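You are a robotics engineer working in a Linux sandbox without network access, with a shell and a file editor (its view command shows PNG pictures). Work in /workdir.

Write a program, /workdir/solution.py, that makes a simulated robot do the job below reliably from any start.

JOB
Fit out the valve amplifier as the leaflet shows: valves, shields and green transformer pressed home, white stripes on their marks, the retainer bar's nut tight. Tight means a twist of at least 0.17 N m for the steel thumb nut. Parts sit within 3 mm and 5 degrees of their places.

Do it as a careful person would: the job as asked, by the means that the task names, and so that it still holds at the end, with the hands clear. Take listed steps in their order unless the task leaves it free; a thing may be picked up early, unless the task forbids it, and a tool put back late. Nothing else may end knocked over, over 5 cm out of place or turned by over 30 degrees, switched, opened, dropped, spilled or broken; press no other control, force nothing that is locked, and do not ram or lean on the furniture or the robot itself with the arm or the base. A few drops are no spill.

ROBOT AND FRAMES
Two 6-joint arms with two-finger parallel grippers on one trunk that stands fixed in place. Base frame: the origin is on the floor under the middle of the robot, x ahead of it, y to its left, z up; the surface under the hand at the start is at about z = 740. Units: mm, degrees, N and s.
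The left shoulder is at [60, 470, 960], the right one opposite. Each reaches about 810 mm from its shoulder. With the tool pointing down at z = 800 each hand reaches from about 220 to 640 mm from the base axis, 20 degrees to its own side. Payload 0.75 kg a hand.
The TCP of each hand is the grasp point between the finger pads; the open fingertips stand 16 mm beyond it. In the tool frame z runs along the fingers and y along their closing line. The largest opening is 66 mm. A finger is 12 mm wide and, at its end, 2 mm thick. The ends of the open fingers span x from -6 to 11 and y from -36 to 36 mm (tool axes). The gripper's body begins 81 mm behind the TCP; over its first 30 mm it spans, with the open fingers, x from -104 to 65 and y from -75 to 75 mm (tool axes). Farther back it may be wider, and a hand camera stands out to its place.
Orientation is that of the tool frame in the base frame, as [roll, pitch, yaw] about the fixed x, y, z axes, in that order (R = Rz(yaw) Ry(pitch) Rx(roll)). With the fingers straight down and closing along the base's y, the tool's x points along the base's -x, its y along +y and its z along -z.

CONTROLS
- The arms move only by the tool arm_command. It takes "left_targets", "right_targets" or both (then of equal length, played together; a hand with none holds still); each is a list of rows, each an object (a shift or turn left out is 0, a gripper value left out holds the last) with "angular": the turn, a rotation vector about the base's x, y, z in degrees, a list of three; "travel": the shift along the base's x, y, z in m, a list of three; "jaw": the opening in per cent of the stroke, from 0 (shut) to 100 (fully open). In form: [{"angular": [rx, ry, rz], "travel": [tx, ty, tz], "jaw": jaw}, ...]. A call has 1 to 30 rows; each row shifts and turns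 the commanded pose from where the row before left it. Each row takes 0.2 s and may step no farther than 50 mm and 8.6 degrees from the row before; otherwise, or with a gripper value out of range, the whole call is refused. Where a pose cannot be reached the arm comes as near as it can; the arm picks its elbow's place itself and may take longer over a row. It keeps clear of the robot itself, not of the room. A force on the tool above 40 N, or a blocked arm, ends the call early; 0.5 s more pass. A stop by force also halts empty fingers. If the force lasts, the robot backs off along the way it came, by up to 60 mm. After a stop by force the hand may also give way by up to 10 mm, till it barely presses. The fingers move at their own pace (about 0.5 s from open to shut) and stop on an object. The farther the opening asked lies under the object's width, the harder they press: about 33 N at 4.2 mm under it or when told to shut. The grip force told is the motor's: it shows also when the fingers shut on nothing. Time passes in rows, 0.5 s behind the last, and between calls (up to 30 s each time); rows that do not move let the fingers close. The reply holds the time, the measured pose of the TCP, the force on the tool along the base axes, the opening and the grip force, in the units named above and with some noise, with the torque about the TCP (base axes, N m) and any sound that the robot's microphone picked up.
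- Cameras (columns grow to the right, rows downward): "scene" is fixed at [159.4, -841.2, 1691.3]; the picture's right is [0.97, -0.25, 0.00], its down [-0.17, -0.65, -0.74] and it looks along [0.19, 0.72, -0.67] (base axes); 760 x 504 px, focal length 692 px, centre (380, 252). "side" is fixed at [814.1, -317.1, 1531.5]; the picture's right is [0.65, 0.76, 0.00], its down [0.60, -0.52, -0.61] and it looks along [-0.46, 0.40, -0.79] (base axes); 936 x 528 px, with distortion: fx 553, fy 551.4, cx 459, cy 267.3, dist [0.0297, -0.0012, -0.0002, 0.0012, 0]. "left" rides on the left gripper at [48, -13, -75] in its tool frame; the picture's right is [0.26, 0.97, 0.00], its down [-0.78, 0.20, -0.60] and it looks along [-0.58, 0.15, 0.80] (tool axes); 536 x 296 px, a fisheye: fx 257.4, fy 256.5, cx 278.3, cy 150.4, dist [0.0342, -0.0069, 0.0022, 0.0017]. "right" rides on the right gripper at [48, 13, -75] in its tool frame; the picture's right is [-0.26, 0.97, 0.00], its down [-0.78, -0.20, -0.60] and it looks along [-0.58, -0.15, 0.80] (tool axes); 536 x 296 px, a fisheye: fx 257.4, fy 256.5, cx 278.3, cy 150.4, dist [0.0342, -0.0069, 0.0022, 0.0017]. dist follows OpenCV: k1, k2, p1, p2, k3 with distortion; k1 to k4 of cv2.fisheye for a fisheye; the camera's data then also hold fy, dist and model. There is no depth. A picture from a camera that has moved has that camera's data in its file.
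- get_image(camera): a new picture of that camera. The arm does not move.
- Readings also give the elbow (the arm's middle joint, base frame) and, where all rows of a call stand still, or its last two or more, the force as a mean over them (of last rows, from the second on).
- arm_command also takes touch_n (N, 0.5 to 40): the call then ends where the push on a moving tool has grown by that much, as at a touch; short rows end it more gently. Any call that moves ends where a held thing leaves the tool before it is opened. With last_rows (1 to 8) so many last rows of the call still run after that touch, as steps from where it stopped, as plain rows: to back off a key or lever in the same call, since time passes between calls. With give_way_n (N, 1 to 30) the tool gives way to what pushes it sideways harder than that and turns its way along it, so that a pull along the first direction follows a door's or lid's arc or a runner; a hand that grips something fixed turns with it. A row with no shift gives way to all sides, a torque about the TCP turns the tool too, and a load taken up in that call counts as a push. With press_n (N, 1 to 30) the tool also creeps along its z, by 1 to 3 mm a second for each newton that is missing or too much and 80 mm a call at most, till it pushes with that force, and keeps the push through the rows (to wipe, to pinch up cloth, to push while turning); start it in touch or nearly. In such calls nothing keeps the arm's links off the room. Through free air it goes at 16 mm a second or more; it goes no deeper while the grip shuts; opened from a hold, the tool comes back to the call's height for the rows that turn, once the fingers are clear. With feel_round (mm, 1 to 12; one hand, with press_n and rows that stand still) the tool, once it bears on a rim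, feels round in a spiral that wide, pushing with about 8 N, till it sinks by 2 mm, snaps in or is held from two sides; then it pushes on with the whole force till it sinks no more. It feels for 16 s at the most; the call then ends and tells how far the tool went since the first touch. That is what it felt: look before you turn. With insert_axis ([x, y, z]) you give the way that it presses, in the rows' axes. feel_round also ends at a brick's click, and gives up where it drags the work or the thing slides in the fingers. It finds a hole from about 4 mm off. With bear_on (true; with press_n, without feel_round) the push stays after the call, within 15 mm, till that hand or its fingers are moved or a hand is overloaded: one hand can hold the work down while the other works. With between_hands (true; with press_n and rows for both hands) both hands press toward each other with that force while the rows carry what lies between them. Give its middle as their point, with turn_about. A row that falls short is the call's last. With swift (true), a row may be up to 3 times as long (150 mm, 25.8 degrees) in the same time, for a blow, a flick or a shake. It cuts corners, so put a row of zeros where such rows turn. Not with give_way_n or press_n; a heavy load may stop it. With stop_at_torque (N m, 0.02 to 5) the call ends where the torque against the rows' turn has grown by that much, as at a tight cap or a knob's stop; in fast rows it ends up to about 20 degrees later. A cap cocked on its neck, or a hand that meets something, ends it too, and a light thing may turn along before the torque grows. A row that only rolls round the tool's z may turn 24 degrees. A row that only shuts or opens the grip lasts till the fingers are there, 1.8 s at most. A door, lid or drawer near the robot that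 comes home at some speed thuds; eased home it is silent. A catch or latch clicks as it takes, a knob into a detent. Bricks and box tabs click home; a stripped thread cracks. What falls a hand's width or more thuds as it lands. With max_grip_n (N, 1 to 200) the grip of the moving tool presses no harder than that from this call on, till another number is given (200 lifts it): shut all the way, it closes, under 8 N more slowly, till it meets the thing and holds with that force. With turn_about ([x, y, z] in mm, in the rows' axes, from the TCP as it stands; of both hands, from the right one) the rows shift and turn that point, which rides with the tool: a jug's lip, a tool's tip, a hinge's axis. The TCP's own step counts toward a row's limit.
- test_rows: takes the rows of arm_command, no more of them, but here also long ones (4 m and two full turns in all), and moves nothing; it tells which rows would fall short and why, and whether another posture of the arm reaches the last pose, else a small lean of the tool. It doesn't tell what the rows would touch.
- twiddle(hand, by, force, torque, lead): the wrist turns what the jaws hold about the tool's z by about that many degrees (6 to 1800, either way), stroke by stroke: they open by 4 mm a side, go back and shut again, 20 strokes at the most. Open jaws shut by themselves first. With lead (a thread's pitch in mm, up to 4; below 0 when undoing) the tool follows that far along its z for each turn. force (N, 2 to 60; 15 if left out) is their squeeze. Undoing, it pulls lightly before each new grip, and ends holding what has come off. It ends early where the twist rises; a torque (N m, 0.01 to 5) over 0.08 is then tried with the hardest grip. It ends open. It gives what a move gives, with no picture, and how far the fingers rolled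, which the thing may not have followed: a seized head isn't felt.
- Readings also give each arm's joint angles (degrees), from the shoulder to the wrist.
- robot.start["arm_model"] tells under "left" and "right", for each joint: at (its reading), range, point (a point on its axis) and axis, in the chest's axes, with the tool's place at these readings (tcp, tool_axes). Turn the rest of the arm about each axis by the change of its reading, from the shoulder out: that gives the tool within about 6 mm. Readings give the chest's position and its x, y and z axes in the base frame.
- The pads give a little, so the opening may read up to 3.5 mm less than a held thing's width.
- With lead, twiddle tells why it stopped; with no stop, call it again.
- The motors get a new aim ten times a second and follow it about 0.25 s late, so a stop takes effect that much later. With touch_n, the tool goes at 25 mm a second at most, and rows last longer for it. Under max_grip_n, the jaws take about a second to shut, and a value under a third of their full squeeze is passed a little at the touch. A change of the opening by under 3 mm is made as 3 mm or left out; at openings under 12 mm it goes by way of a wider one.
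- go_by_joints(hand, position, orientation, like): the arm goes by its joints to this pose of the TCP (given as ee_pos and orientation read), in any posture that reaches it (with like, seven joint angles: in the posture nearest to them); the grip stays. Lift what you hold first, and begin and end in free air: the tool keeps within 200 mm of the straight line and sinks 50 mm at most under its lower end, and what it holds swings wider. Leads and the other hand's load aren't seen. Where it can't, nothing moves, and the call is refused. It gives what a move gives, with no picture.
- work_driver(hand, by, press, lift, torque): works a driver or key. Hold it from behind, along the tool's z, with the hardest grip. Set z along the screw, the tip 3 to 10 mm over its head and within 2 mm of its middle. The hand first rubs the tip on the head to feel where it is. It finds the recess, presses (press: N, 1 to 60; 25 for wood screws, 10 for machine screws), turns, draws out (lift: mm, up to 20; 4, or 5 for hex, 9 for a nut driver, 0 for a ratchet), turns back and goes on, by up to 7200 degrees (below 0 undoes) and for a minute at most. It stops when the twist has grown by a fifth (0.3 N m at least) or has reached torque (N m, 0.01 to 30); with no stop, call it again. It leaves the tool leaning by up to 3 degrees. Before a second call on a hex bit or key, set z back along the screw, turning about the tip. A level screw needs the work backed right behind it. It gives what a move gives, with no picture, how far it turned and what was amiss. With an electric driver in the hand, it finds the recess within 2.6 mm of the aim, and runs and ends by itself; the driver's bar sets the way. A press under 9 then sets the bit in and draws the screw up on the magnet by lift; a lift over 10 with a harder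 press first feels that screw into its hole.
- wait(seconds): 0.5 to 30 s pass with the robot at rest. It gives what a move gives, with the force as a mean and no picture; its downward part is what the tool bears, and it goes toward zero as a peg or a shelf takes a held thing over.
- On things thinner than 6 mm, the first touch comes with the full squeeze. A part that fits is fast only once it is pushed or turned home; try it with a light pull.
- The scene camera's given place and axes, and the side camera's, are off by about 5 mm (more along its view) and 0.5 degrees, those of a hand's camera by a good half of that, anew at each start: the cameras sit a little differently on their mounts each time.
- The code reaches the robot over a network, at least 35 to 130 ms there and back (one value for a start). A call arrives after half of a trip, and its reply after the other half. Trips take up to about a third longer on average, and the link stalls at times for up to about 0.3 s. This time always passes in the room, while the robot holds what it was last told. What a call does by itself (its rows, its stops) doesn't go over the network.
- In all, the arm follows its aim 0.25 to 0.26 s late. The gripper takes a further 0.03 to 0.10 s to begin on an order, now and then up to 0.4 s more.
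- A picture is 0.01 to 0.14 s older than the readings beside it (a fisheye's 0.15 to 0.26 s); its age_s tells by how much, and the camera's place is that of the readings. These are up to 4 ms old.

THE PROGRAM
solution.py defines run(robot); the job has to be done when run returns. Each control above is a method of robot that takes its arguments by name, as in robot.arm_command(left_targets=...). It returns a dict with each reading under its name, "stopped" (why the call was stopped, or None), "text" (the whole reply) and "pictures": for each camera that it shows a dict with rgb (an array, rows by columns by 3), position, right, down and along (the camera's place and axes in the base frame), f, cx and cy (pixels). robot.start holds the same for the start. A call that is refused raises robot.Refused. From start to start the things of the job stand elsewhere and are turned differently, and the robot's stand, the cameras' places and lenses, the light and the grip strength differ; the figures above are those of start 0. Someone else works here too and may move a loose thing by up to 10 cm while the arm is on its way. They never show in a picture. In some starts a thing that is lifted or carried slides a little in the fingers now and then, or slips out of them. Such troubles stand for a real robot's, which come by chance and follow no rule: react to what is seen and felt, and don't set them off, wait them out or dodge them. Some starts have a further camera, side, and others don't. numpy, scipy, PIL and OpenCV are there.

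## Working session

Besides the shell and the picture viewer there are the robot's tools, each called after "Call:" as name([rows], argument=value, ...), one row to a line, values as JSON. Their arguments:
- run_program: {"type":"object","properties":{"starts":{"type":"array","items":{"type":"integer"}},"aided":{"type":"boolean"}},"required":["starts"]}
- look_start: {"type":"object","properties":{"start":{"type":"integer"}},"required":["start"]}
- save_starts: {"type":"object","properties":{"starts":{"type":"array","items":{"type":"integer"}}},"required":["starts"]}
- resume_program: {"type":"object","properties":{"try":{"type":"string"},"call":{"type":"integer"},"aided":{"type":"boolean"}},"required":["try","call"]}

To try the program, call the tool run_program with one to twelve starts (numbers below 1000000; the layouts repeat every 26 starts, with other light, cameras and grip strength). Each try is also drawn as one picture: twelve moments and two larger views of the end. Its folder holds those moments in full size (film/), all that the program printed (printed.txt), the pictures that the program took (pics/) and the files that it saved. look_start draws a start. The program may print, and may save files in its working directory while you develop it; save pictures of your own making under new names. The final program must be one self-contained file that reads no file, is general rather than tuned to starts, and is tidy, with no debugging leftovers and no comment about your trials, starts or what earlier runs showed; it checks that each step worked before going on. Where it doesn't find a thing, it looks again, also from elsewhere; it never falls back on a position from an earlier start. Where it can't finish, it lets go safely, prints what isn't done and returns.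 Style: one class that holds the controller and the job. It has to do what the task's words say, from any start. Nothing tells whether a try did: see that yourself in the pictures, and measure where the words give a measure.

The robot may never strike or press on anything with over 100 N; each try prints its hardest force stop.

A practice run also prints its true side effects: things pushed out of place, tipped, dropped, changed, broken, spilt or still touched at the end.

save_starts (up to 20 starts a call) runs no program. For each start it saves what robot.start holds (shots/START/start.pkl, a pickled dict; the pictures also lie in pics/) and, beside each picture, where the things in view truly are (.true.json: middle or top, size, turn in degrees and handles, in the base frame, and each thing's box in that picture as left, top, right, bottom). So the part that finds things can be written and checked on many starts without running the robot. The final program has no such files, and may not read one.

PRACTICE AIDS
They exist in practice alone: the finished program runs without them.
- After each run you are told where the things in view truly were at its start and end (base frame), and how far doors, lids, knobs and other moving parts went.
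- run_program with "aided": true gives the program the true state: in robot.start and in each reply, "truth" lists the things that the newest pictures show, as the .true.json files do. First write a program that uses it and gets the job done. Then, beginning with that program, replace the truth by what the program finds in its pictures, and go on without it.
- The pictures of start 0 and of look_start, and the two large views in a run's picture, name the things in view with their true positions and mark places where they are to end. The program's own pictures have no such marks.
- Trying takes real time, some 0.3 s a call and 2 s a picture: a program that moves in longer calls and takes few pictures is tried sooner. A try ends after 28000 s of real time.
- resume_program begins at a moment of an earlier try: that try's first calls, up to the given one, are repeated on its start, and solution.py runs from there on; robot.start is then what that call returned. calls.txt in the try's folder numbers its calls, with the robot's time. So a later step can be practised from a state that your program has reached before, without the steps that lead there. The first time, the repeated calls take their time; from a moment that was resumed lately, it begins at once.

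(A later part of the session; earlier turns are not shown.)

Call:
run_program(starts=[104,105,106,107,108,109,111,112,113,114,115,116])

```text
start 104: the program ran to its end; ended at 1426 s after 861 calls; force stops 0; side effects: none; picture: runs/061_start104/film.png
truly, at the start (base frame, mm): valve amplifier middle [461.0, 57.0, 822.0], turned -93.0 degrees; retainer bar middle [317.0, -125.0, 756.0], turned -80.0 degrees; large valve middle [610.0, -66.0, 787.0], turned -35.0 degrees; large valve middle [622.0, -154.0, 787.0], turned 85.0 degrees; small valve middle [604.0, -13.0, 768.0], turned -164.0 degrees; small valve middle [271.0, -24.0, 768.0], turned -52.0 degrees; small valve middle [561.0, -206.0, 768.0], turned 65.0 degrees; green transformer middle [393.0, -161.0, 781.0], turned -65.0 degrees; valve shield middle [309.0, 85.0, 773.0], turned 87.0 degrees; valve shield middle [326.0, 140.0, 773.0], turned -177.0 degrees; valve shield middle [342.0, 202.0, 773.0], turned 31.0 degrees; steel thumb nut middle [263.0, 230.0, 747.0], turned -92.0 degrees; orange block middle [410.0, 263.0, 765.0], turned -94.0 degrees; short cream block middle [330.0, 263.0, 752.0], turned -90.0 degrees; orange block middle [490.0, 263.0, 765.0], turned -88.0 degrees; teal block middle [410.0, 337.0, 777.0], turned -98.0 degrees
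truly, at the end (base frame, mm): valve amplifier middle [461.0, 57.0, 822.0], turned -93.0 degrees; retainer bar middle [499.0, 17.0, 888.0], turned -93.0 degrees; large valve middle [501.0, 55.0, 840.0], turned -94.0 degrees; large valve middle [497.0, -19.0, 840.0], turned -95.0 degrees; small valve middle [420.0, 85.0, 824.0], turned 134.0 degrees; small valve middle [418.0, 33.0, 824.0], turned 96.0 degrees; small valve middle [423.0, 137.0, 824.0], turned 24.0 degrees; green transformer middle [415.0, -21.0, 823.0], turned -90.0 degrees; valve shield middle [423.0, 137.0, 823.0], turned 74.0 degrees; valve shield middle [420.0, 85.0, 823.0], turned 174.0 degrees; valve shield middle [418.0, 33.0, 823.0], turned 58.0 degrees; steel thumb nut middle [499.0, 18.0, 899.0], turned -31.0 degrees; teal block middle [410.0, 337.0, 777.0], turned -98.0 degrees; tall brown block middle [490.0, 337.0, 790.0], turned -97.0 degrees; short cream block middle [330.0, 337.0, 752.0], turned -97.0 degrees; dowelled board middle [480.0, 480.0, 755.0], turned -90.0 degrees
The amplifier is fitted out.

start 105: the program ran to its end; ended at 1499 s after 864 calls; force stops 1, the hardest at 40 N; side effects: none; picture: runs/061_start105/film.png
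truly, at the start (base frame, mm): valve amplifier middle [495.0, 150.0, 822.0], turned 76.0 degrees; retainer bar middle [312.0, -110.0, 756.0], turned -100.0 degrees; large valve middle [468.0, -111.0, 798.0], turned -125.0 degrees; large valve middle [543.0, -111.0, 798.0], turned -40.0 degrees; small valve middle [356.0, 67.0, 768.0], turned 139.0 degrees; small valve middle [377.0, -154.0, 768.0], turned 110.0 degrees; small valve middle [555.0, 6.0, 751.0], turned -25.0 degrees; green transformer middle [614.0, -61.0, 770.0], turned 165.0 degrees; valve shield middle [304.0, 124.0, 773.0], turned -176.0 degrees; valve shield middle [309.0, 38.0, 773.0], turned -170.0 degrees; valve shield middle [304.0, 202.0, 773.0], turned -27.0 degrees; steel thumb nut middle [359.0, 255.0, 747.0], turned -136.0 degrees; wooden rest middle [312.0, -110.0, 746.0], turned -10.0 degrees; short cream block middle [330.0, 313.0, 752.0], turned -90.0 degrees; orange block middle [410.0, 313.0, 765.0], turned -94.0 degrees; valve rack middle [468.0, -81.0, 751.0], turned -90.0 degrees
truly, at the end (base frame, mm): valve amplifier middle [495.0, 150.0, 822.0], turned 76.0 degrees; retainer bar middle [466.0, 196.0, 888.0], turned -105.0 degrees; large valve middle [456.0, 160.0, 840.0], turned 76.0 degrees; large valve middle [475.0, 232.0, 840.0], turned 75.0 degrees; small valve middle [529.0, 115.0, 824.0], turned 47.0 degrees; small valve middle [517.0, 64.0, 824.0], turned 76.0 degrees; small valve middle [542.0, 165.0, 824.0], turned 127.0 degrees; green transformer middle [556.0, 217.0, 823.0], turned 76.0 degrees; valve shield middle [517.0, 64.0, 823.0], turned 176.0 degrees; valve shield middle [542.0, 165.0, 823.0], turned 168.0 degrees; valve shield middle [529.0, 115.0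, 823.0], turned -9.0 degrees; steel thumb nut middle [466.0, 196.0, 899.0], turned -169.0 degrees; teal block middle [410.0, 387.0, 777.0], turned -98.0 degrees; tall brown block middle [490.0, 387.0, 790.0], turned -97.0 degrees; short cream block middle [330.0, 387.0, 752.0], turned -97.0 degrees; orange block middle [410.0, 313.0, 765.0], turned -94.0 degrees
The amplifier is fitted out.

start 106: the program ran to its end; ended at 1130 s after 656 calls; force stops 0; side effects: none; picture: runs/061_start106/film.png
truly, at the start (base frame, mm): valve amplifier middle [445.0, 156.0, 822.0], turned -89.0 degrees; retainer bar middle [312.0, -29.0, 756.0], turned -100.0 degrees; large valve middle [493.0, -62.0, 798.0], turned -127.0 degrees; large valve middle [568.0, -65.0, 798.0], turned -42.0 degrees; small valve middle [294.0, 184.0, 768.0], turned -124.0 degrees; small valve middle [376.0, -21.0, 768.0], turned 171.0 degrees; small valve middle [267.0, -33.0, 768.0], turned -159.0 degrees; green transformer middle [559.0, 168.0, 770.0], turned 176.0 degrees; valve shield middle [325.0, 134.0, 773.0], turned -92.0 degrees; valve shield middle [273.0, 99.0, 773.0], turned 140.0 degrees; valve shield middle [607.0, 78.0, 773.0], turned 80.0 degrees; steel thumb nut middle [427.0, 303.0, 747.0], turned -64.0 degrees; wooden rest middle [312.0, -29.0, 746.0], turned -10.0 degrees; valve rack middle [494.0, -32.0, 751.0], turned -92.0 degrees; mixer faceplate middle [465.0, -225.0, 751.0], turned -88.0 degrees; orange block middle [410.0, 363.0, 765.0], turned -94.0 degrees
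truly, at the end (base frame, mm): valve amplifier middle [445.0, 156.0, 822.0], turned -89.0 degrees; retainer bar middle [485.0, 120.0, 888.0], turned -89.0 degrees; large valve middle [485.0, 156.0, 840.0], turned -90.0 degrees; large valve middle [486.0, 82.0, 840.0], turned -91.0 degrees; small valve middle [402.0, 233.0, 824.0], turned -41.0 degrees; small valve middle [403.0, 129.0, 824.0], turned 96.0 degrees; small valve middle [402.0, 181.0, 824.0], turned -64.0 degrees; green transformer middle [404.0, 75.0, 823.0], turned -88.0 degrees; valve shield middle [402.0, 181.0, 823.0], turned 169.0 degrees; valve shield middle [402.0, 233.0, 823.0], turned -170.0 degrees; valve shield middle [403.0, 129.0, 823.0], turned 44.0 degrees; steel thumb nut middle [485.0, 119.0, 899.0], turned 178.0 degrees; teal block middle [410.0, 437.0, 777.0], turned -98.0 degrees; tall brown block middle [490.0, 437.0, 790.0], turned -97.0 degrees; orange block middle [410.0, 363.0, 765.0], turned -94.0 degrees; short cream block middle [330.0, 437.0, 752.0], turned -97.0 degrees
The amplifier is fitted out.

start 107: the program ran to its end; ended at 1688 s after 1005 calls; force stops 1, the hardest at 40 N; side effects: none; picture: runs/061_start107/film.png
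truly, at the start (base frame, mm): valve amplifier middle [502.0, 114.0, 822.0], turned -89.0 degrees; retainer bar middle [335.0, -82.0, 756.0], turned -85.0 degrees; large valve middle [310.0, 113.0, 787.0], turned -59.0 degrees; large valve middle [341.0, -179.0, 787.0], turned 90.0 degrees; small valve middle [651.0, -103.0, 768.0], turned 14.0 degrees; small valve middle [640.0, 157.0, 782.0], turned 90.0 degrees; small valve middle [678.0, -163.0, 768.0], turned 33.0 degrees; green transformer middle [656.0, -10.0, 770.0], turned -88.0 degrees; valve shield middle [348.0, 191.0, 773.0], turned 162.0 degrees; valve shield middle [363.0, 247.0, 773.0], turned 140.0 degrees; valve shield middle [370.0, 15.0, 773.0], turned 42.0 degrees; steel thumb nut middle [635.0, 158.0, 747.0], turned 36.0 degrees; short cream block middle [380.0, 313.0, 752.0], turned -90.0 degrees; orange block middle [460.0, 313.0, 765.0], turned -94.0 degrees; teal block middle [460.0, 387.0, 777.0], turned -98.0 degrees; short cream block middle [380.0, 387.0, 752.0], turned -97.0 degrees
truly, at the end (base frame, mm): valve amplifier middle [502.0, 114.0, 822.0], turned -89.0 degrees; retainer bar middle [543.0, 79.0, 888.0], turned -89.0 degrees; large valve middle [542.0, 115.0, 840.0], turned -89.0 degrees; large valve middle [544.0, 41.0, 840.0], turned -90.0 degrees; small valve middle [461.0, 88.0, 824.0], turned -62.0 degrees; small valve middle [460.0, 139.0, 824.0], turned 55.0 degrees; small valve middle [459.0, 191.0, 824.0], turned -51.0 degrees; green transformer middle [462.0, 34.0, 823.0], turned -88.0 degrees; valve shield middle [459.0, 191.0, 823.0], turned 89.0 degrees; valve shield middle [460.0, 139.0, 823.0], turned 165.0 degrees; valve shield middle [461.0, 88.0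, 823.0], turned -15.0 degrees; steel thumb nut middle [543.0, 78.0, 899.0], turned 103.0 degrees; teal block middle [460.0, 387.0, 777.0], turned -98.0 degrees; short cream block middle [380.0, 387.0, 752.0], turned -97.0 degrees; tall brown block middle [540.0, 387.0, 790.0], turned -97.0 degrees; orange block middle [460.0, 313.0, 765.0], turned -94.0 degrees
thumb nut: the left arm was stopped: stopped in row 16 (left hand): the force on the tool passed its limit at 40 N (the readings are from after the stop); the commanded pose is now the measured one
The amplifier is fitted out.

start 108: the program ran to its end; ended at 1578 s after 968 calls; force stops 0; side effects: none; picture: runs/061_start108/film.png
truly, at the start (base frame, mm): valve amplifier middle [443.0, 32.0, 822.0], turned -89.0 degrees; retainer bar middle [311.0, -213.0, 756.0], turned -95.0 degrees; large valve middle [577.0, -50.0, 787.0], turned -12.0 degrees; large valve middle [623.0, -200.0, 787.0], turned -35.0 degrees; small valve middle [573.0, 5.0, 768.0], turned -175.0 degrees; small valve middle [323.0, -129.0, 750.0], turned -164.0 degrees; small valve middle [269.0, -30.0, 768.0], turned 47.0 degrees; green transformer middle [390.0, -205.0, 781.0], turned -69.0 degrees; valve shield middle [338.0, -73.0, 773.0], turned 17.0 degrees; valve shield middle [306.0, 76.0, 773.0], turned -37.0 degrees; valve shield middle [318.0, 21.0, 773.0], turned 84.0 degrees; steel thumb nut middle [285.0, -86.0, 747.0], turned 180.0 degrees; wooden rest middle [311.0, -212.0, 746.0], turned -4.0 degrees; valve rack middle [466.0, -180.0, 751.0], turned -94.0 degrees; short cream block middle [330.0, 213.0, 752.0], turned -90.0 degrees; orange block middle [410.0, 213.0, 765.0], turned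 -94.0 degrees
truly, at the end (base frame, mm): valve amplifier middle [443.0, 32.0, 822.0], turned -89.0 degrees; retainer bar middle [484.0, -3.0, 888.0], turned -89.0 degrees; large valve middle [483.0, 33.0, 840.0], turned -88.0 degrees; large valve middle [485.0, -41.0, 840.0], turned -86.0 degrees; small valve middle [402.0, 5.0, 824.0], turned -112.0 degrees; small valve middle [400.0, 57.0, 824.0], turned 85.0 degrees; small valve middle [399.0, 109.0, 824.0], turned 168.0 degrees; green transformer middle [403.0, -49.0, 823.0], turned -89.0 degrees; valve shield middle [399.0, 109.0, 823.0], turned -17.0 degrees; valve shield middle [400.0, 57.0, 823.0], turned -174.0 degrees; valve shield middle [402.0, 5.0, 823.0], turned 74.0 degrees; steel thumb nut middle [484.0, -4.0, 899.0], turned -174.0 degrees; teal block middle [410.0, 287.0, 777.0], turned -98.0 degrees; teal block middle [410.0, 573.0, 777.0], turned -89.0 degrees; tall brown block middle [490.0, 287.0, 790.0], turned -97.0 degrees; dowelled board middle [480.0, 430.0, 755.0], turned -90.0 degrees
large valve: the stripe of the large valve has to be looked at again
The amplifier is fitted out.

start 109: the program ran to its end; ended at 1520 s after 911 calls; force stops 0; side effects: none; picture: runs/061_start109/film.png
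truly, at the start (base frame, mm): valve amplifier middle [471.0, -9.0, 822.0], turned 88.0 degrees; retainer bar middle [302.0, -235.0, 756.0], turned -93.0 degrees; large valve middle [259.0, -131.0, 787.0], turned -158.0 degrees; large valve middle [321.0, -64.0, 787.0], turned -115.0 degrees; small valve middle [355.0, -124.0, 782.0], turned 151.0 degrees; small valve middle [345.0, -204.0, 768.0], turned 36.0 degrees; small valve middle [591.0, -159.0, 768.0], turned -47.0 degrees; green transformer middle [393.0, -261.0, 781.0], turned -65.0 degrees; valve shield middle [278.0, -7.0, 773.0], turned -10.0 degrees; valve shield middle [275.0, 159.0, 773.0], turned 63.0 degrees; valve shield middle [330.0, 54.0, 773.0], turned 132.0 degrees; steel thumb nut middle [351.0, -121.0, 747.0], turned 106.0 degrees; wooden rest middle [302.0, -235.0, 746.0], turned -3.0 degrees; valve rack middle [468.0, -231.0, 751.0], turned -90.0 degrees; short cream block middle [330.0, 163.0, 752.0], turned -90.0 degrees; orange block middle [410.0, 163.0, 765.0], turned -94.0 degrees
truly, at the end (base frame, mm): valve amplifier middle [470.0, -9.0, 822.0], turned 88.0 degrees; retainer bar middle [431.0, 30.0, 888.0], turned 87.0 degrees; large valve middle [432.0, 67.0, 840.0], turned 87.0 degrees; large valve middle [430.0, -7.0, 840.0], turned 87.0 degrees; small valve middle [511.0, -36.0, 824.0], turned 145.0 degrees; small valve middle [509.0, -88.0, 824.0], turned 124.0 degrees; small valve middle [513.0, 16.0, 824.0], turned -18.0 degrees; green transformer middle [515.0, 70.0, 823.0], turned 90.0 degrees; valve shield middle [511.0, -36.0, 823.0], turned -67.0 degrees; valve shield middle [509.0, -88.0, 823.0], turned 5.0 degrees; valve shield middle [513.0, 16.0, 823.0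], turned -126.0 degrees; steel thumb nut middle [431.0, 30.0, 899.0], turned -21.0 degrees; teal block middle [410.0, 523.0, 777.0], turned -88.0 degrees; short cream block middle [330.0, 523.0, 752.0], turned -93.0 degrees; dowelled board middle [480.0, 380.0, 755.0], turned -90.0 degrees; mixer faceplate middle [465.0, -425.0, 751.0], turned -88.0 degrees
large valve: the stripe of the large valve has to be looked at again
The amplifier is fitted out.

start 111: the program ran to its end; ended at 1257 s after 764 calls; force stops 0; side effects: none; picture: runs/061_start111/film.png
truly, at the start (base frame, mm): valve amplifier middle [483.0, 169.0, 822.0], turned 170.0 degrees; retainer bar middle [290.0, -72.0, 756.0], turned -93.0 degrees; large valve middle [333.0, 33.0, 787.0], turned 1.0 degrees; large valve middle [611.0, -95.0, 787.0], turned 159.0 degrees; small valve middle [299.0, -174.0, 768.0], turned -128.0 degrees; small valve middle [286.0, 40.0, 768.0], turned 45.0 degrees; small valve middle [321.0, 139.0, 768.0], turned 172.0 degrees; green transformer middle [383.0, -124.0, 781.0], turned -62.0 degrees; valve shield middle [312.0, 264.0, 773.0], turned 1.0 degrees; valve shield middle [581.0, 11.0, 773.0], turned -50.0 degrees; valve shield middle [418.0, 15.0, 773.0], turned 97.0 degrees; steel thumb nut middle [282.0, 17.0, 747.0], turned 136.0 degrees; orange block middle [410.0, 313.0, 765.0], turned -94.0 degrees; short cream block middle [330.0, 313.0, 752.0], turned -90.0 degrees; orange block middle [490.0, 313.0, 765.0], turned -88.0 degrees; wooden rest middle [290.0, -72.0, 746.0], turned -3.0 degrees
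truly, at the end (base frame, mm): valve amplifier middle [483.0, 169.0, 822.0], turned 170.0 degrees; retainer bar middle [440.0, 137.0, 888.0], turned -10.0 degrees; large valve middle [404.0, 142.0, 840.0], turned 169.0 degrees; large valve middle [477.0, 130.0, 840.0], turned 169.0 degrees; small valve middle [464.0, 215.0, 824.0], turned -125.0 degrees; small valve middle [567.0, 198.0, 824.0], turned 37.0 degrees; small valve middle [516.0, 206.0, 824.0], turned 98.0 degrees; green transformer middle [411.0, 224.0, 823.0], turned 169.0 degrees; valve shield middle [516.0, 206.0, 823.0], turned -16.0 degrees; valve shield middle [567.0, 198.0, 823.0], turned 107.0 degrees; valve shield middle [465.0, 215.0, 823.0], turned 58.0 degrees; steel thumb nut middle [440.0, 136.0, 899.0], turned 93.0 degrees; teal block middle [410.0, 387.0, 777.0], turned -98.0 degrees; tall brown block middle [490.0, 387.0, 790.0], turned -97.0 degrees; short cream block middle [330.0, 387.0, 752.0], turned -97.0 degrees; open mixer middle [475.0, -490.0, 770.0], turned -90.0 degrees
The amplifier is fitted out.

start 112: the program ran to its end; ended at 1566 s after 953 calls; force stops 1, the hardest at 40 N; side effects: none; picture: runs/061_start112/film.png
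truly, at the start (base frame, mm): valve amplifier middle [519.0, 95.0, 822.0], turned 73.0 degrees; retainer bar middle [299.0, -119.0, 756.0], turned -102.0 degrees; large valve middle [462.0, -154.0, 798.0], turned -119.0 degrees; large valve middle [615.0, -150.0, 787.0], turned -179.0 degrees; small valve middle [285.0, -219.0, 768.0], turned 179.0 degrees; small valve middle [298.0, -21.0, 768.0], turned 35.0 degrees; small valve middle [355.0, -26.0, 768.0], turned 113.0 degrees; green transformer middle [388.0, -162.0, 781.0], turned -59.0 degrees; valve shield middle [353.0, 205.0, 773.0], turned -162.0 degrees; valve shield middle [373.0, 49.0, 773.0], turned 68.0 degrees; valve shield middle [283.0, 192.0, 773.0], turned -162.0 degrees; steel thumb nut middle [312.0, 125.0, 747.0], turned 171.0 degrees; orange block middle [410.0, 263.0, 765.0], turned -94.0 degrees; short cream block middle [330.0, 263.0, 752.0], turned -90.0 degrees; orange block middle [490.0, 263.0, 765.0], turned -88.0 degrees; teal block middle [410.0, 337.0, 777.0], turned -98.0 degrees
truly, at the end (base frame, mm): valve amplifier middle [519.0, 95.0, 822.0], turned 73.0 degrees; retainer bar middle [491.0, 143.0, 888.0], turned -107.0 degrees; large valve middle [502.0, 177.0, 840.0], turned 73.0 degrees; large valve middle [481.0, 107.0, 840.0], turned 74.0 degrees; small valve middle [536.0, 8.0, 824.0], turned 132.0 degrees; small valve middle [551.0, 58.0, 824.0], turned 107.0 degrees; small valve middle [567.0, 107.0, 824.0], turned 55.0 degrees; green transformer middle [583.0, 159.0, 823.0], turned 73.0 degrees; valve shield middle [551.0, 58.0, 823.0], turned 79.0 degrees; valve shield middle [567.0, 107.0, 823.0], turned 96.0 degrees; valve shield middle [536.0, 8.0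, 823.0], turned -174.0 degrees; steel thumb nut middle [492.0, 142.0, 899.0], turned 84.0 degrees; teal block middle [410.0, 337.0, 777.0], turned -98.0 degrees; tall brown block middle [490.0, 337.0, 790.0], turned -97.0 degrees; short cream block middle [330.0, 337.0, 752.0], turned -97.0 degrees; open mixer middle [475.0, -540.0, 770.0], turned -90.0 degrees
shield: the right arm was stopped: stopped in row 4 (right hand): the force on the tool passed its limit at 40 N (the readings are from after the stop); the commanded pose is now the measured one
The amplifier is fitted out.

start 113: the program ran to its end; ended at 1326 s after 812 calls; force stops 0; side effects: none; picture: runs/061_start113/film.png
truly, at the start (base frame, mm): valve amplifier middle [451.0, 86.0, 822.0], turned -93.0 degrees; retainer bar middle [315.0, -112.0, 756.0], turned -94.0 degrees; large valve middle [476.0, -181.0, 798.0], turned -126.0 degrees; large valve middle [623.0, -115.0, 787.0], turned 34.0 degrees; small valve middle [601.0, -60.0, 768.0], turned 73.0 degrees; small valve middle [358.0, -204.0, 768.0], turned 61.0 degrees; small valve middle [303.0, -184.0, 768.0], turned 52.0 degrees; green transformer middle [571.0, 8.0, 770.0], turned -96.0 degrees; valve shield middle [271.0, 31.0, 773.0], turned 7.0 degrees; valve shield middle [312.0, 204.0, 773.0], turned 92.0 degrees; valve shield middle [324.0, 97.0, 773.0], turned -55.0 degrees; steel thumb nut middle [323.0, -18.0, 747.0], turned 93.0 degrees; wooden rest middle [315.0, -112.0, 746.0], turned -4.0 degrees; valve rack middle [476.0, -151.0, 751.0], turned -91.0 degrees; short cream block middle [330.0, 263.0, 752.0], turned -90.0 degrees; orange block middle [410.0, 263.0, 765.0], turned -94.0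 degrees
truly, at the end (base frame, mm): valve amplifier middle [451.0, 86.0, 822.0], turned -93.0 degrees; retainer bar middle [489.0, 47.0, 888.0], turned -92.0 degrees; large valve middle [491.0, 84.0, 840.0], turned -91.0 degrees; large valve middle [488.0, 10.0, 840.0], turned -92.0 degrees; small valve middle [408.0, 62.0, 824.0], turned 79.0 degrees; small valve middle [413.0, 166.0, 824.0], turned 41.0 degrees; small valve middle [410.0, 114.0, 824.0], turned 133.0 degrees; green transformer middle [405.0, 8.0, 823.0], turned -93.0 degrees; valve shield middle [413.0, 166.0, 823.0], turned 72.0 degrees; valve shield middle [410.0, 114.0, 823.0], turned -9.0 degrees; valve shield middle [408.0, 62.0, 823.0], turned -87.0 degrees; steel thumb nut middle [489.0, 47.0, 899.0], turned 44.0 degrees; teal block middle [410.0, 337.0, 777.0], turned -98.0 degrees; tall brown block middle [490.0, 337.0, 790.0], turned -97.0 degrees; short cream block middle [330.0, 337.0, 752.0], turned -97.0 degrees; dowelled board middle [480.0, 480.0, 755.0], turned -90.0 degrees
large valve: the right hand is held up by something
The amplifier is fitted out.

start 114: the program ran to its end; ended at 1847 s after 1158 calls; force stops 0; side effects: none; picture: runs/061_start114/film.png
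truly, at the start (base frame, mm): valve amplifier middle [549.0, -37.0, 822.0], turned -13.0 degrees; retainer bar middle [338.0, -291.0, 756.0], turned -81.0 degrees; large valve middle [631.0, -175.0, 787.0], turned 78.0 degrees; large valve middle [676.0, -246.0, 787.0], turned -70.0 degrees; small valve middle [371.0, -89.0, 768.0], turned 80.0 degrees; small valve middle [395.0, -356.0, 768.0], turned 86.0 degrees; small valve middle [373.0, -201.0, 768.0], turned -169.0 degrees; green transformer middle [458.0, -337.0, 781.0], turned -62.0 degrees; valve shield middle [368.0, 20.0, 773.0], turned 147.0 degrees; valve shield middle [369.0, -39.0, 773.0], turned -131.0 degrees; valve shield middle [310.0, -26.0, 773.0], turned 146.0 degrees; steel thumb nut middle [476.0, -170.0, 747.0], turned -20.0 degrees; short cream block middle [380.0, 113.0, 752.0], turned -90.0 degrees; orange block middle [460.0, 113.0, 765.0], turned -94.0 degrees; teal block middle [460.0, 187.0, 777.0], turned -98.0 degrees; short cream block middle [380.0, 187.0, 752.0], turned -97.0 degrees
truly, at the end (base frame, mm): valve amplifier middle [549.0, -37.0, 822.0], turned -13.0 degrees; retainer bar middle [594.0, -7.0, 888.0], turned 167.0 degrees; large valve middle [630.0, -14.0, 840.0], turned -13.0 degrees; large valve middle [558.0, 2.0, 840.0], turned -13.0 degrees; small valve middle [463.0, -60.0, 824.0], turned -26.0 degrees; small valve middle [565.0, -84.0, 824.0], turned -61.0 degrees; small valve middle [514.0, -72.0, 824.0], turned -160.0 degrees; green transformer middle [617.0, -96.0, 823.0], turned -14.0 degrees; valve shield middle [514.0, -72.0, 823.0], turned 119.0 degrees; valve shield middle [565.0, -84.0, 823.0], turned -139.0 degrees; valve shield middle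 [463.0, -60.0, 823.0], turned 119.0 degrees; steel thumb nut middle [594.0, -6.0, 899.0], turned -8.0 degrees; teal block middle [460.0, 473.0, 777.0], turned -88.0 degrees; short cream block middle [380.0, 473.0, 752.0], turned -93.0 degrees; wooden rest middle [338.0, -291.0, 746.0], turned 9.0 degrees; mixer faceplate middle [515.0, -475.0, 751.0], turned -88.0 degrees
large valve: a large valve is not where it was
large valve: the large valve did not snap in
The amplifier is fitted out.

start 115: the program ran to its end; ended at 1614 s after 1037 calls; force stops 0; side effects: none; picture: runs/061_start115/film.png
truly, at the start (base frame, mm): valve amplifier middle [516.0, 127.0, 822.0], turned -65.0 degrees; retainer bar middle [298.0, -82.0, 756.0], turned -93.0 degrees; large valve middle [366.0, 112.0, 787.0], turned 5.0 degrees; large valve middle [612.0, -150.0, 787.0], turned -174.0 degrees; small valve middle [267.0, 171.0, 768.0], turned -71.0 degrees; small valve middle [630.0, -46.0, 768.0], turned -50.0 degrees; small valve middle [350.0, -53.0, 768.0], turned -100.0 degrees; green transformer middle [309.0, 54.0, 770.0], turned 169.0 degrees; valve shield middle [305.0, 256.0, 773.0], turned -53.0 degrees; valve shield middle [365.0, 220.0, 773.0], turned -145.0 degrees; valve shield middle [353.0, 165.0, 773.0], turned -134.0 degrees; steel thumb nut middle [289.0, 101.0, 747.0], turned -20.0 degrees; orange block middle [410.0, 313.0, 765.0], turned -94.0 degrees; orange block middle [490.0, 313.0, 765.0], turned -88.0 degrees; tall brown block middle [490.0, 387.0, 790.0], turned -97.0 degrees; teal block middle [410.0, 387.0, 777.0], turned -98.0 degrees
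truly, at the end (base frame, mm): valve amplifier middle [516.0, 128.0, 822.0], turned -65.0 degrees; retainer bar middle [568.0, 112.0, 888.0], turned -65.0 degrees; large valve middle [583.0, 77.0, 840.0], turned -64.0 degrees; large valve middle [552.0, 144.0, 840.0], turned -65.0 degrees; small valve middle [467.0, 133.0, 824.0], turned -1.0 degrees; small valve middle [489.0, 86.0, 824.0], turned -72.0 degrees; small valve middle [445.0, 180.0, 824.0], turned -156.0 degrees; green transformer middle [512.0, 37.0, 823.0], turned -64.0 degrees; valve shield middle [445.0, 180.0, 823.0], turned 6.0 degrees; valve shield middle [489.0, 86.0, 823.0], turned -128.0 degrees; valve shield middle [467.0, 133.0, 823.0], turned 161.0 degrees; steel thumb nut middle [568.0, 111.0, 899.0], turned 27.0 degrees; teal block middle [410.0, 387.0, 777.0], turned -98.0 degrees; tall brown block middle [490.0, 387.0, 790.0], turned -97.0 degrees; short cream block middle [330.0, 387.0, 752.0], turned -97.0 degrees; orange block middle [410.0, 313.0, 765.0], turned -94.0 degrees
large valve: a large valve is not where it was
large valve: a large valve is not where it was
green transformer: a green transformer is not where it was
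green transformer: the stripe of the green transformer has to be looked at again
The amplifier is fitted out.

start 116: the program ran to its end; ended at 1316 s after 840 calls; force stops 0; side effects: none; picture: runs/061_start116/film.png
truly, at the start (base frame, mm): valve amplifier middle [490.0, 116.0, 822.0], turned -90.0 degrees; retainer bar middle [333.0, -84.0, 756.0], turned -90.0 degrees; large valve middle [663.0, -22.0, 787.0], turned -66.0 degrees; large valve middle [581.0, -132.0, 798.0], turned -44.0 degrees; small valve middle [318.0, 78.0, 768.0], turned -133.0 degrees; small valve middle [379.0, 4.0, 768.0], turned 139.0 degrees; small valve middle [351.0, -169.0, 768.0], turned 10.0 degrees; green transformer middle [658.0, -82.0, 770.0], turned 169.0 degrees; valve shield middle [309.0, 165.0, 773.0], turned 53.0 degrees; valve shield middle [366.0, 150.0, 773.0], turned 159.0 degrees; valve shield middle [640.0, 79.0, 773.0], turned -49.0 degrees; steel thumb nut middle [333.0, 19.0, 747.0], turned 83.0 degrees; wooden rest middle [333.0, -84.0, 746.0], turned 0.0 degrees; short cream block middle [380.0, 313.0, 752.0], turned -90.0 degrees; valve rack middle [508.0, -97.0, 751.0], turned -94.0 degrees; orange block middle [460.0, 313.0, 765.0], turned -94.0 degrees
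truly, at the end (base frame, mm): valve amplifier middle [490.0, 116.0, 822.0], turned -90.0 degrees; retainer bar middle [531.0, 79.0, 888.0], turned -90.0 degrees; large valve middle [530.0, 116.0, 840.0], turned -91.0 degrees; large valve middle [530.0, 42.0, 840.0], turned -90.0 degrees; small valve middle [448.0, 142.0, 824.0], turned 129.0 degrees; small valve middle [448.0, 90.0, 824.0], turned 80.0 degrees; small valve middle [448.0, 194.0, 824.0], turned 13.0 degrees; green transformer middle [448.0, 36.0, 823.0], turned -90.0 degrees; valve shield middle [448.0, 194.0, 823.0], turned -14.0 degrees; valve shield middle [448.0, 142.0, 823.0], turned 101.0 degrees; valve shield middle [448.0, 90.0, 823.0], turned -32.0 degrees; steel thumb nut middle [530.0, 79.0, 899.0], turned 114.0 degrees; teal block middle [460.0, 387.0, 777.0], turned -98.0 degrees; short cream block middle [380.0, 387.0, 752.0], turned -97.0 degrees; tall brown block middle [540.0, 387.0, 790.0], turned -97.0 degrees; short cream block middle [380.0, 313.0, 752.0], turned -90.0 degrees
green transformer: the stripe of the green transformer has to be looked at again
The amplifier is fitted out.
```

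View /workdir/runs/061_start104/film.png

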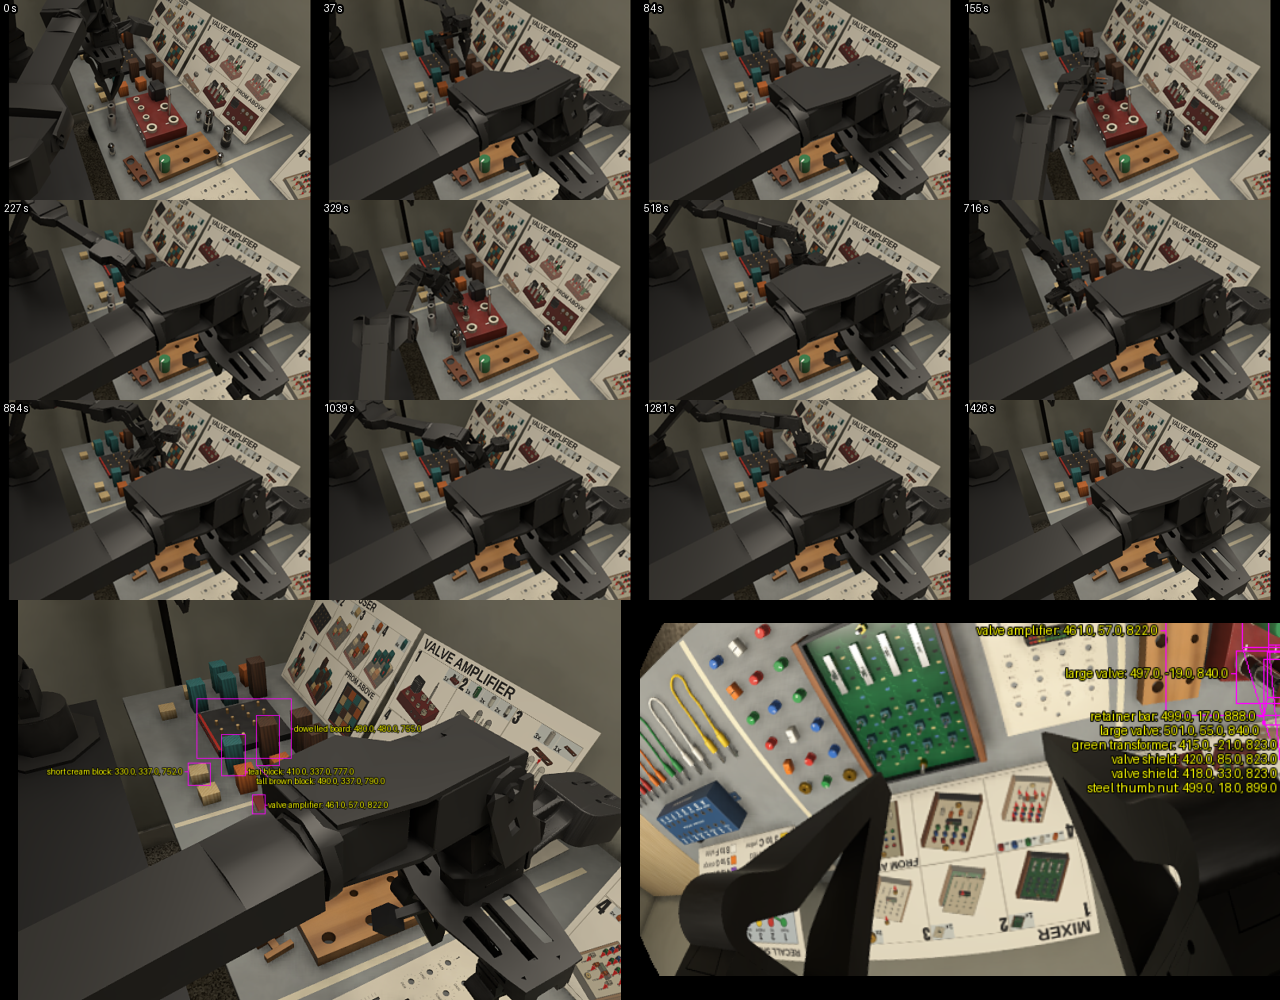

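```bash
cd /workdir; cp -r src src_061; cp solution.py solution_061.py; ls runs/061_start104; cat runs/061_start104/printed.txt | tail -5; tail -30 runs/061_start104/calls.txt | cut -c1-220
```

```text
calls.txt
film
film.png
pics
printed.txt
solution.py
The amplifier is fitted out.
832 1379.0 s arm_command
833 1380.1 s arm_command
834 1380.9 s arm_command
835 1385.8 s arm_command
836 1386.8 s arm_command
837 1388.0 s arm_command
838 1389.6 s arm_command
839 1390.7 s arm_command
840 1392.1 s arm_command
841 1396.1 s arm_command
842 1397.1 s arm_command
843 1398.3 s arm_command
844 1399.4 s arm_command
845 1400.2 s arm_command
846 1405.1 s arm_command
847 1406.7 s arm_command
848 1407.9 s arm_command
849 1408.9 s arm_command
850 1409.9 s arm_command
851 1411.4 s arm_command
852 1413.5 s arm_command
853 1414.7 s arm_command
854 1415.7 s arm_command
855 1416.9 s arm_command
856 1418.2 s arm_command
857 1419.4 s arm_command
858 1420.4 s arm_command
859 1423.8 s arm_command
860 1424.6 s arm_command
861 1425.7 s arm_command
```

```bash
cd /workdir; ls runs/061_start104/pics | grep png | tail -8; cat src/80_job.py
```

```text
558_left.png
560_left.png
562_left.png
590_left.png
595_left.png
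599_left.png
602_left.png
604_left.png

    # ---------------------------------------------------------------- the job

    def take_stock(self, views):
        """Finds the bench, the fixtures and the parts in the views of a survey."""
        self.find_bench(views)
        self.find_fixtures(views)
        self.find_loose(views)
        self.back = max([self.back] + [part.foot[0] + SHAPES[part.kind].radius + 20.0 for part in self.parts])
        self.near = max(self.front + 35.0, min((part.foot[0] + 10.0 for part in self.parts), default=0.0))
        for bar in self.loose("bar"):
            self.fixtures.append(np.array([*bar.foot[:2], bearing(bar.frame[:, 0]), 20.0, 24.0, 0.0, TABLE + 13.0]))
        self.failures = dict.fromkeys(self.steps(), 0)

    def steps(self):
        """The places to fill, in the leaflet's order; where that is free, the awkward ones first."""
        valves = self.in_order([(kind, spot) for kind, spots in SOCKETS.items() for spot in spots])
        return valves + self.in_order([("shield", spot) for spot in SOCKETS["small"]], valves) + [("bar", POST), ("nut", POST)]

    def filled(self, kind, spot):
        return any(part.kind == kind and part.home == spot for part in self.parts)

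    def advance(self, kind, spot):
        """Carries one part: to its place, or out of harm's way."""
        if self.lost or not any(part.kind == kind and part.seat in (None, spot) for part in self.parts):
            self.look_again()
        arm = next((arm for arm in self.arms.values() if arm.holds), None)
        if arm is None:
            for part in self.parts:
                if part.kind == kind and kind in STRIPES and part.others is None and not part.home:
                    self.seek_stripe(part)
            move = self.next_move(kind, spot)
            if move.merit < -12.5:
                raise Trouble(f"neither hand can take the {NAMES[kind]} to its place")
            arm = move.arm
            move.part.tried.append((arm, move.axes))
            self.take(move)
            if move.aside or not move.part.seat:
                self.lift(arm)
            if move.aside:
                return self.set_down(arm, *move.aside)
        elif arm.holds.kind != kind or arm.holds.misses % 2 == 0:
            return self.put_away(arm)
        arm.holds.misses += 1
        return {"shield": self.cover, "bar": self.lay_bar, "nut": self.screw_on}.get(kind, self.plug_in)(arm, spot)

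    def recover(self):
        """Gets the hands into free air after a step has gone wrong; a part that is fast, or only needs a new grip, stays in its seat."""
        for arm in self.arms.values():
            part, height = arm.holds, self.tool_pose(arm)[0][2]
            seated = part and part.seat and self.held_pose(arm)[0][2] < (POST_TOP if part.seat == POST else RIM) + 1.5
            if seated and (part.home or part.turned or part.others is not None or part.kind in SOCKETS and part.doubt > FAIR and part.misses % 3):
                self.put_at(part, *self.held_pose(arm))
                self.release(arm)
            elif part and height < 950.0:
                self.lift(arm)
            elif height < 950.0:
                self.rise(arm, min(height + 80.0, 960.0))

    def work(self):
        """Fills place after place; a step that goes wrong is tried again, or later where the order is free."""
        troubled = False
        for _ in range(80):
            left = [step for step in self.failures if not self.filled(*step)]
            step = min(left, key=lambda step: (STAGES[step[0]], self.failures[step] // 3), default=None)
            if step is None or self.failures[step] >= 9:
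                return
            try:
                if troubled:
                    self.recover()
                troubled = False
                self.advance(*step)
            except (Trouble, ValueError, self.robot.Refused) as trouble:
                print(f"{NAMES[step[0]]}: {trouble}")
                self.failures[step], troubled = self.failures[step] + 1, True

    def withdraw(self):
        """Puts down what the hands still hold and takes them clear."""
        for attempt in range(3):
            try:
                self.recover()
                for arm in self.arms.values():
                    if arm.holds and attempt < 2:
                        self.put_away(arm)
                    self.retire(arm)
                return
            except (Trouble, self.robot.Refused) as trouble:
                print(trouble)

    def run(self):
        try:
            self.take_stock(self.survey())
            self.work()
        except (Trouble, self.robot.Refused) as trouble:
            print(trouble)
        self.withdraw()
        left = {kind: count - sum(part.kind == kind and bool(part.home) for part in self.parts) for kind, count in COUNTS.items()}
        left = ", ".join(f"{count} {NAMES[kind]}" for kind, count in left.items() if count)
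        print(f"Not fitted: {left}." if left else "The amplifier is fitted out.")
```

```bash
cd /workdir; cat src/75_fit.py
```

```text
    # ---------------------------------------------------------------- putting parts on the amplifier

    def sight_again(self, views):
        """Corrects the amplifier's pose as this hand sees it; once the bar is on, that tells best where the post is."""
        arm, views = views[0].arm, [self.past_load(view) for view in views]
        sighting = self.sight_amp(views, arm.amp, (3.0, 0.7), (7, 3, 2, 1.5))
        if self.filled("bar", POST):
            foot, frame = self.home_pose("bar", POST, sighting.amp if len(views) == 1 else arm.amp)
            fit = self.fit(views, "bar", foot, frame, (5.0, 5.0, 3.0, 1.0, 1.0, 8.0) if len(views) == 1 else (2.0, 2.0, 1.0, 1.0, 1.0, 8.0), (7, 3, 2))
            if fit.share > 0.45:
                arm.amp = (fit.foot - sighting.amp[1] @ np.append(POST, POST_SHOULDER - DECK), sighting.amp[1])
                return
        if sighting.share > 0.45:
            arm.amp = sighting.amp
        elif len(views) == 1:
            self.lost.append(self.amp[0])
            raise Trouble("the amplifier is not where it was")

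    def line_up(self, arm, spot, level):
        """Brings the held part's foot over a spot of the amplifier by sight."""
        part, arm.amp = arm.holds, self.amp
        frame, merit = self.best_turn(arm, *self.home_pose(part.kind, spot), False)
        if merit < min(part.merit, 0.0) - 3.0:
            raise Trouble(f"the {NAMES[part.kind]} is held wrongly for its place")
        frame = arm.amp[1].T @ frame

        def over(height):
            return self.hand_for(part, self.on_amp(*spot, level + height, arm.amp), arm.amp[1] @ frame)

        points = self.on_amp(*spot, level) + rings({"bar": (45.0, -35.0), "nut": (30.0, -13.0), "shield": (26.0, RIM - level)}.get(part.kind, (20.0, 0.0)))[::4]
        self.travel(arm, self.vantage(arm, *over(14.0), points, self.solids(part)), rest=2)
        views = [self.inspect(arm)]
        self.sight_again(views)
        self.travel(arm, self.joints_for(arm, *over(14.0)), rest=2)
        self.sight_again(views + [self.inspect(arm)])
        self.move(arm, *over(6.0), 6.0, rest=2)
        self.settle(arm, part.inside[0], self.on_amp(*spot, level + 6.0, arm.amp), 4.0, 2.0)

    def turn_of(self, arm, part, frame):
        """How far the part in this hand is turned about the upright of these axes."""
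        return bearing(frame.T @ self.held_pose(arm, part.inside)[1][:, 0])

    def free_turns(self, arm, part, foot, frame):
        """The range of turns through which the hand can go round a seated part, from where it is."""
        turns = np.arange(-240.0, 241.0, 4.0)
        places, axes = self.hand_for(part, foot, frame @ spin(2, self.turn_of(arm, part, frame) + turns))
        merit = self.rate(arm, part.kind, foot, frame, places, axes, self.solids(part))
        here = np.argmin(np.abs(turns) + 999.0 * (merit < -50.0))
        runs = ndimage.label(merit > max(min(merit[np.abs(turns - turns[here]) < 42.0].max() - 2.5, 2.0, merit[here] - 0.3), -50.0))[0]
        free = turns[runs == runs[here]] if runs[here] else np.zeros(1)
        return free.min(), free.max()

    def swivel(self, arm, foot, frame, angle, **options):
        """Carries the hand round the axis of the seated part that it holds, bearing on it lightly."""
        part, strain = arm.holds, self.strain(arm, foot, 2.0)
        start, joints, path = self.turn_of(arm, part, frame), arm.joints, []
        count = int(abs(angle) / 6.0) + 1
        for share in np.arange(1, count + 1) / count:
            joints = self.joints_for(arm, *self.hand_for(part, foot, frame @ spin(2, start + share * angle)), joints)
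            path.append(joints + strain)
        self.follow(arm, path, rest=2, **options)

    def regrip(self, arm, foot, frame, angle):
        """Lets a seated part go and takes it again this much farther round."""
        part = arm.holds
        self.put_at(part, foot, frame @ spin(2, self.turn_of(arm, part, frame)))
        self.release(arm)
        part.inside = (part.planned[0] * (1, 0, 1), part.planned[1] @ spin(2, bearing(part.planned[1].T @ part.inside[1][:, 0]) - angle))
        self.set_jaw(arm, self.opening_for(arm, part, *self.hand_for(part, foot, part.frame)), 1)
        self.reach_for(arm, part)
        self.clasp(arm, part)

    def turn_by(self, arm, foot, frame, angle):
        """Turns a seated part, with new grips where the hand runs out of room."""
        part = arm.holds
        for _ in range(16):
            low, high = self.free_turns(arm, part, foot, frame)
            step = np.clip(angle, low - 2.0, high + 2.0)
            if abs(step) < min(abs(angle), 12.0):
                self.regrip(arm, foot, frame, np.clip(-angle - 12.0 * np.sign(angle), low, high))
                continue
            before = self.turn_of(arm, part, frame)
            self.swivel(arm, foot, frame, step)
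            angle -= step + wrap(self.turn_of(arm, part, frame) - before - step)
            if abs(angle) < 0.7:
                return
        raise Trouble(f"there is no room to turn the {NAMES[part.kind]}")

    def stripe_to_mark(self, arm, foot, frame):
        """Turns a seated part till its stripe is at the mark; a stripe that is in doubt is read anew on the way."""
        part = arm.holds
        for _ in range(4):
            if part.doubt > SURE:
                self.read_stripe(part, [self.inspect(arm, False)])
            turn = self.turn_of(arm, part, frame)
            if abs(turn) < 1.0:
                break
            self.turn_by(arm, foot, frame, -turn)
            if part.doubt > FAIR:
                break
        if part.doubt > FAIR:
            raise Trouble(f"the stripe of the {NAMES[part.kind]} has to be looked at again")

    def stripe_miss(self, part):
        """Looks at a fitted part from the side of its mark; gives how far the stripe is off it."""
        part.doubt, part.looked = 20.0, np.zeros(360)
        arm = self.view_stripe(part)
        miss = bearing(self.home_pose(part.kind, part.seat, arm.amp)[1].T @ part.frame[:, 0]) * (part.doubt < FAIR)
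        self.put_at(part, *self.home_pose(part.kind, part.seat))
        part.doubt = 1.0
        return miss

    def true_up(self, part):
        """Checks the stripe of a fitted part; if that is off its mark, the part is twisted loose, to be turned and pressed home anew."""
        while part.home and part.misses < 7:
            miss = self.stripe_miss(part)
            if abs(miss) < min(2.4 + 0.3 * part.misses, 3.9):
                return
            move, part.misses = self.grip_in_place(part), part.misses + 1
            self.take(move)
            arm, foot, frame = move.arm, self.spot(move.arm, part.inside[0]), self.home_pose(part.kind, part.seat, move.arm.amp)[1]
            low, high = self.free_turns(arm, part, foot, frame)
            for angle in (7.0, 10.0, 13.0):
                if part.home:
                    self.swivel(arm, foot, frame, angle if min(high, 14.0) - miss > miss - max(low, -14.0) else -angle)
            if not part.home:
                self.move(arm, self.tool_pose(arm)[0] + 6.0 * UP, self.tool_pose(arm)[1], 6.0, rest=2)
                self.sink(arm, part.inside[0], foot[2] + 2.0)
            self.put_at(part, foot, frame @ spin(2, self.turn_of(arm, part, frame)))
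            part.others, part.doubt, self.pops = None, 2.0 * FAIR, []
            self.release(arm)

    def plug_in(self, arm, spot):
        """Seats the held valve or transformer in its socket, turns it to its mark and presses it home."""
        part = arm.holds
        if not part.seat:
            self.line_up(arm, spot, RIM)
            mouth = self.on_amp(*spot, RIM, arm.amp)
            if not self.land(arm, part.inside[0], mouth, RIM - SHAPES[part.kind].home, 2.6 if part.kind == "small" else 5.0):
                raise Trouble(f"the {NAMES[part.kind]} did not go into its socket")
            part.seat, foot = spot, self.spot(arm, part.inside[0])
            if part.kind in STRIPES and np.hypot(*(foot - mouth)[:2]) > 3.0:
                self.regrip(arm, np.append(mouth[:2], foot[2]), arm.amp[1], 0.0)
        foot = self.spot(arm, part.inside[0])
        if part.kind in STRIPES and part.others is None:
            self.stripe_to_mark(arm, foot, self.home_pose(part.kind, spot, arm.amp)[1])
        self.touch_down(arm, part.inside[0], foot - 2.0 * UP, part.kind not in STRIPES)
        self.press_home(arm, foot)
        if part.kind in STRIPES:
            self.true_up(part)

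    def press_home(self, arm, foot):
        """Presses the seated part till it snaps in; one that was in before and only doubted need not snap."""
        part = arm.holds
        self.press(arm, foot)
        if not part.home:
            if part.others is None:
                part.doubt = max(part.doubt, 2.0 * FAIR)
                raise Trouble(f"the {NAMES[part.kind]} did not snap in")
            self.suspect(part.others)
        self.leave_home(arm, part.seat)

    def leave_home(self, arm, spot):
        part = arm.holds
        part.seat, part.home, part.others = spot, spot, None
        self.put_at(part, *self.home_pose(part.kind, spot))
        self.release(arm)

    def cover(self, arm, spot):
        """Lowers the held shield over a small valve, which a touch from the side would loosen, and presses it onto the socket."""
        part, top = arm.holds, SHAPES["small"].home + SHAPES["small"].height
        if not part.seat:
            self.line_up(arm, spot, top - 2.5)
            point, axes, rim = part.inside[0], self.tool_pose(arm)[1], self.on_amp(*spot, RIM, arm.amp)
            self.aim_over(arm, point, self.on_amp(*spot, top - 10.0, arm.amp))
            if self.touch_down(arm, point, self.on_amp(*spot, top - 7.5, arm.amp), False) > 1.5 or not self.lower(arm, point, rim + 2.0 * UP, axes):
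                raise Trouble("the shield does not slide down over its valve")
            if not self.hop(arm, point, rim):
                raise Trouble("the shield does not go over its socket")
            part.seat = spot
            self.sink(arm, point, RIM - 10.0)
            if not self.filled("small", spot):
                raise Trouble("a small valve popped out under its shield")
        self.press_home(arm, self.spot(arm, part.inside[0]))

    def onto_post(self, arm, depth):
        """Lines the hole of the held part up with the post and lets it sink this far."""
        part = arm.holds
        self.line_up(arm, POST, POST_TOP)
        if not self.land(arm, part.inside[0], self.on_amp(*POST, POST_TOP, arm.amp), depth, 0.5 * depth - 1.0):
            raise Trouble(f"the {NAMES[part.kind]} did not go onto the post")

    def lay_bar(self, arm, spot):
        """Lowers the bar over the post till it lies on the post's shoulder and the large valves."""
        self.onto_post(arm, 12.0)
        home, point = self.home_pose("bar", spot, arm.amp)[0], arm.holds.inside[0]
        if self.touch_down(arm, point, home - 2.0 * UP) > 4.5 and not self.seek(arm, point, home, 2.0):
            raise Trouble("the retainer bar does not come down on the valves")
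        self.leave_home(arm, spot)

    def stroke(self, arm, foot, frame, angle):
        """Turns the nut by a stroke; tells whether the twist stopped it."""
        try:
            self.swivel(arm, foot, frame, angle, stop_at_torque=TIGHT)
        except Trouble:
            if "torque" not in (self.reply["stopped"] or ""):
                raise
            return True
        return False

    def screw_on(self, arm, spot):
        """Sets the nut on the post and turns it down, stroke by stroke, till the twist stops it twice running."""
        part = arm.holds
        if not part.seat:
            self.onto_post(arm, 9.0)
            part.seat, part.turned = spot, 1.0
        foot, frame, stops, spent = self.spot(arm, part.inside[0]), arm.amp[1], 0, False
        while part.turned < 2.0 * 360.0 * NUT_RUN / PITCH:
            low, high = self.free_turns(arm, part, foot, frame)
            if high - low < 12.0:
                raise Trouble("there is no room to turn the thumb nut")
            if spent or low > -20.0:
                self.regrip(arm, foot, frame, min(high, 150.0 + low))
                foot = foot + 0.6 * (self.spot(arm, part.inside[0]) - foot) * (1, 1, 0)
                low = self.free_turns(arm, part, foot, frame)[0]
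            before = self.turn_of(arm, part, frame)
            stops = stops + 1 if self.stroke(arm, foot, frame, np.clip(low, -150.0, -12.0)) else 0
            turn, spent = abs(wrap(self.turn_of(arm, part, frame) - before)), not stops
            if stops > 1 and turn < 15.0 and part.turned > 180.0 * NUT_RUN / PITCH:
                self.leave_home(arm, spot)
                return
            part.turned += max(turn, 10.0)
            foot = foot + 0.6 * (self.spot(arm, part.inside[0]) - foot) * (1, 1, 0) - UP * PITCH * turn / 360.0 * (part.turned < 360.0 * NUT_RUN / PITCH)
        raise Trouble("the thumb nut does not get tight")
```

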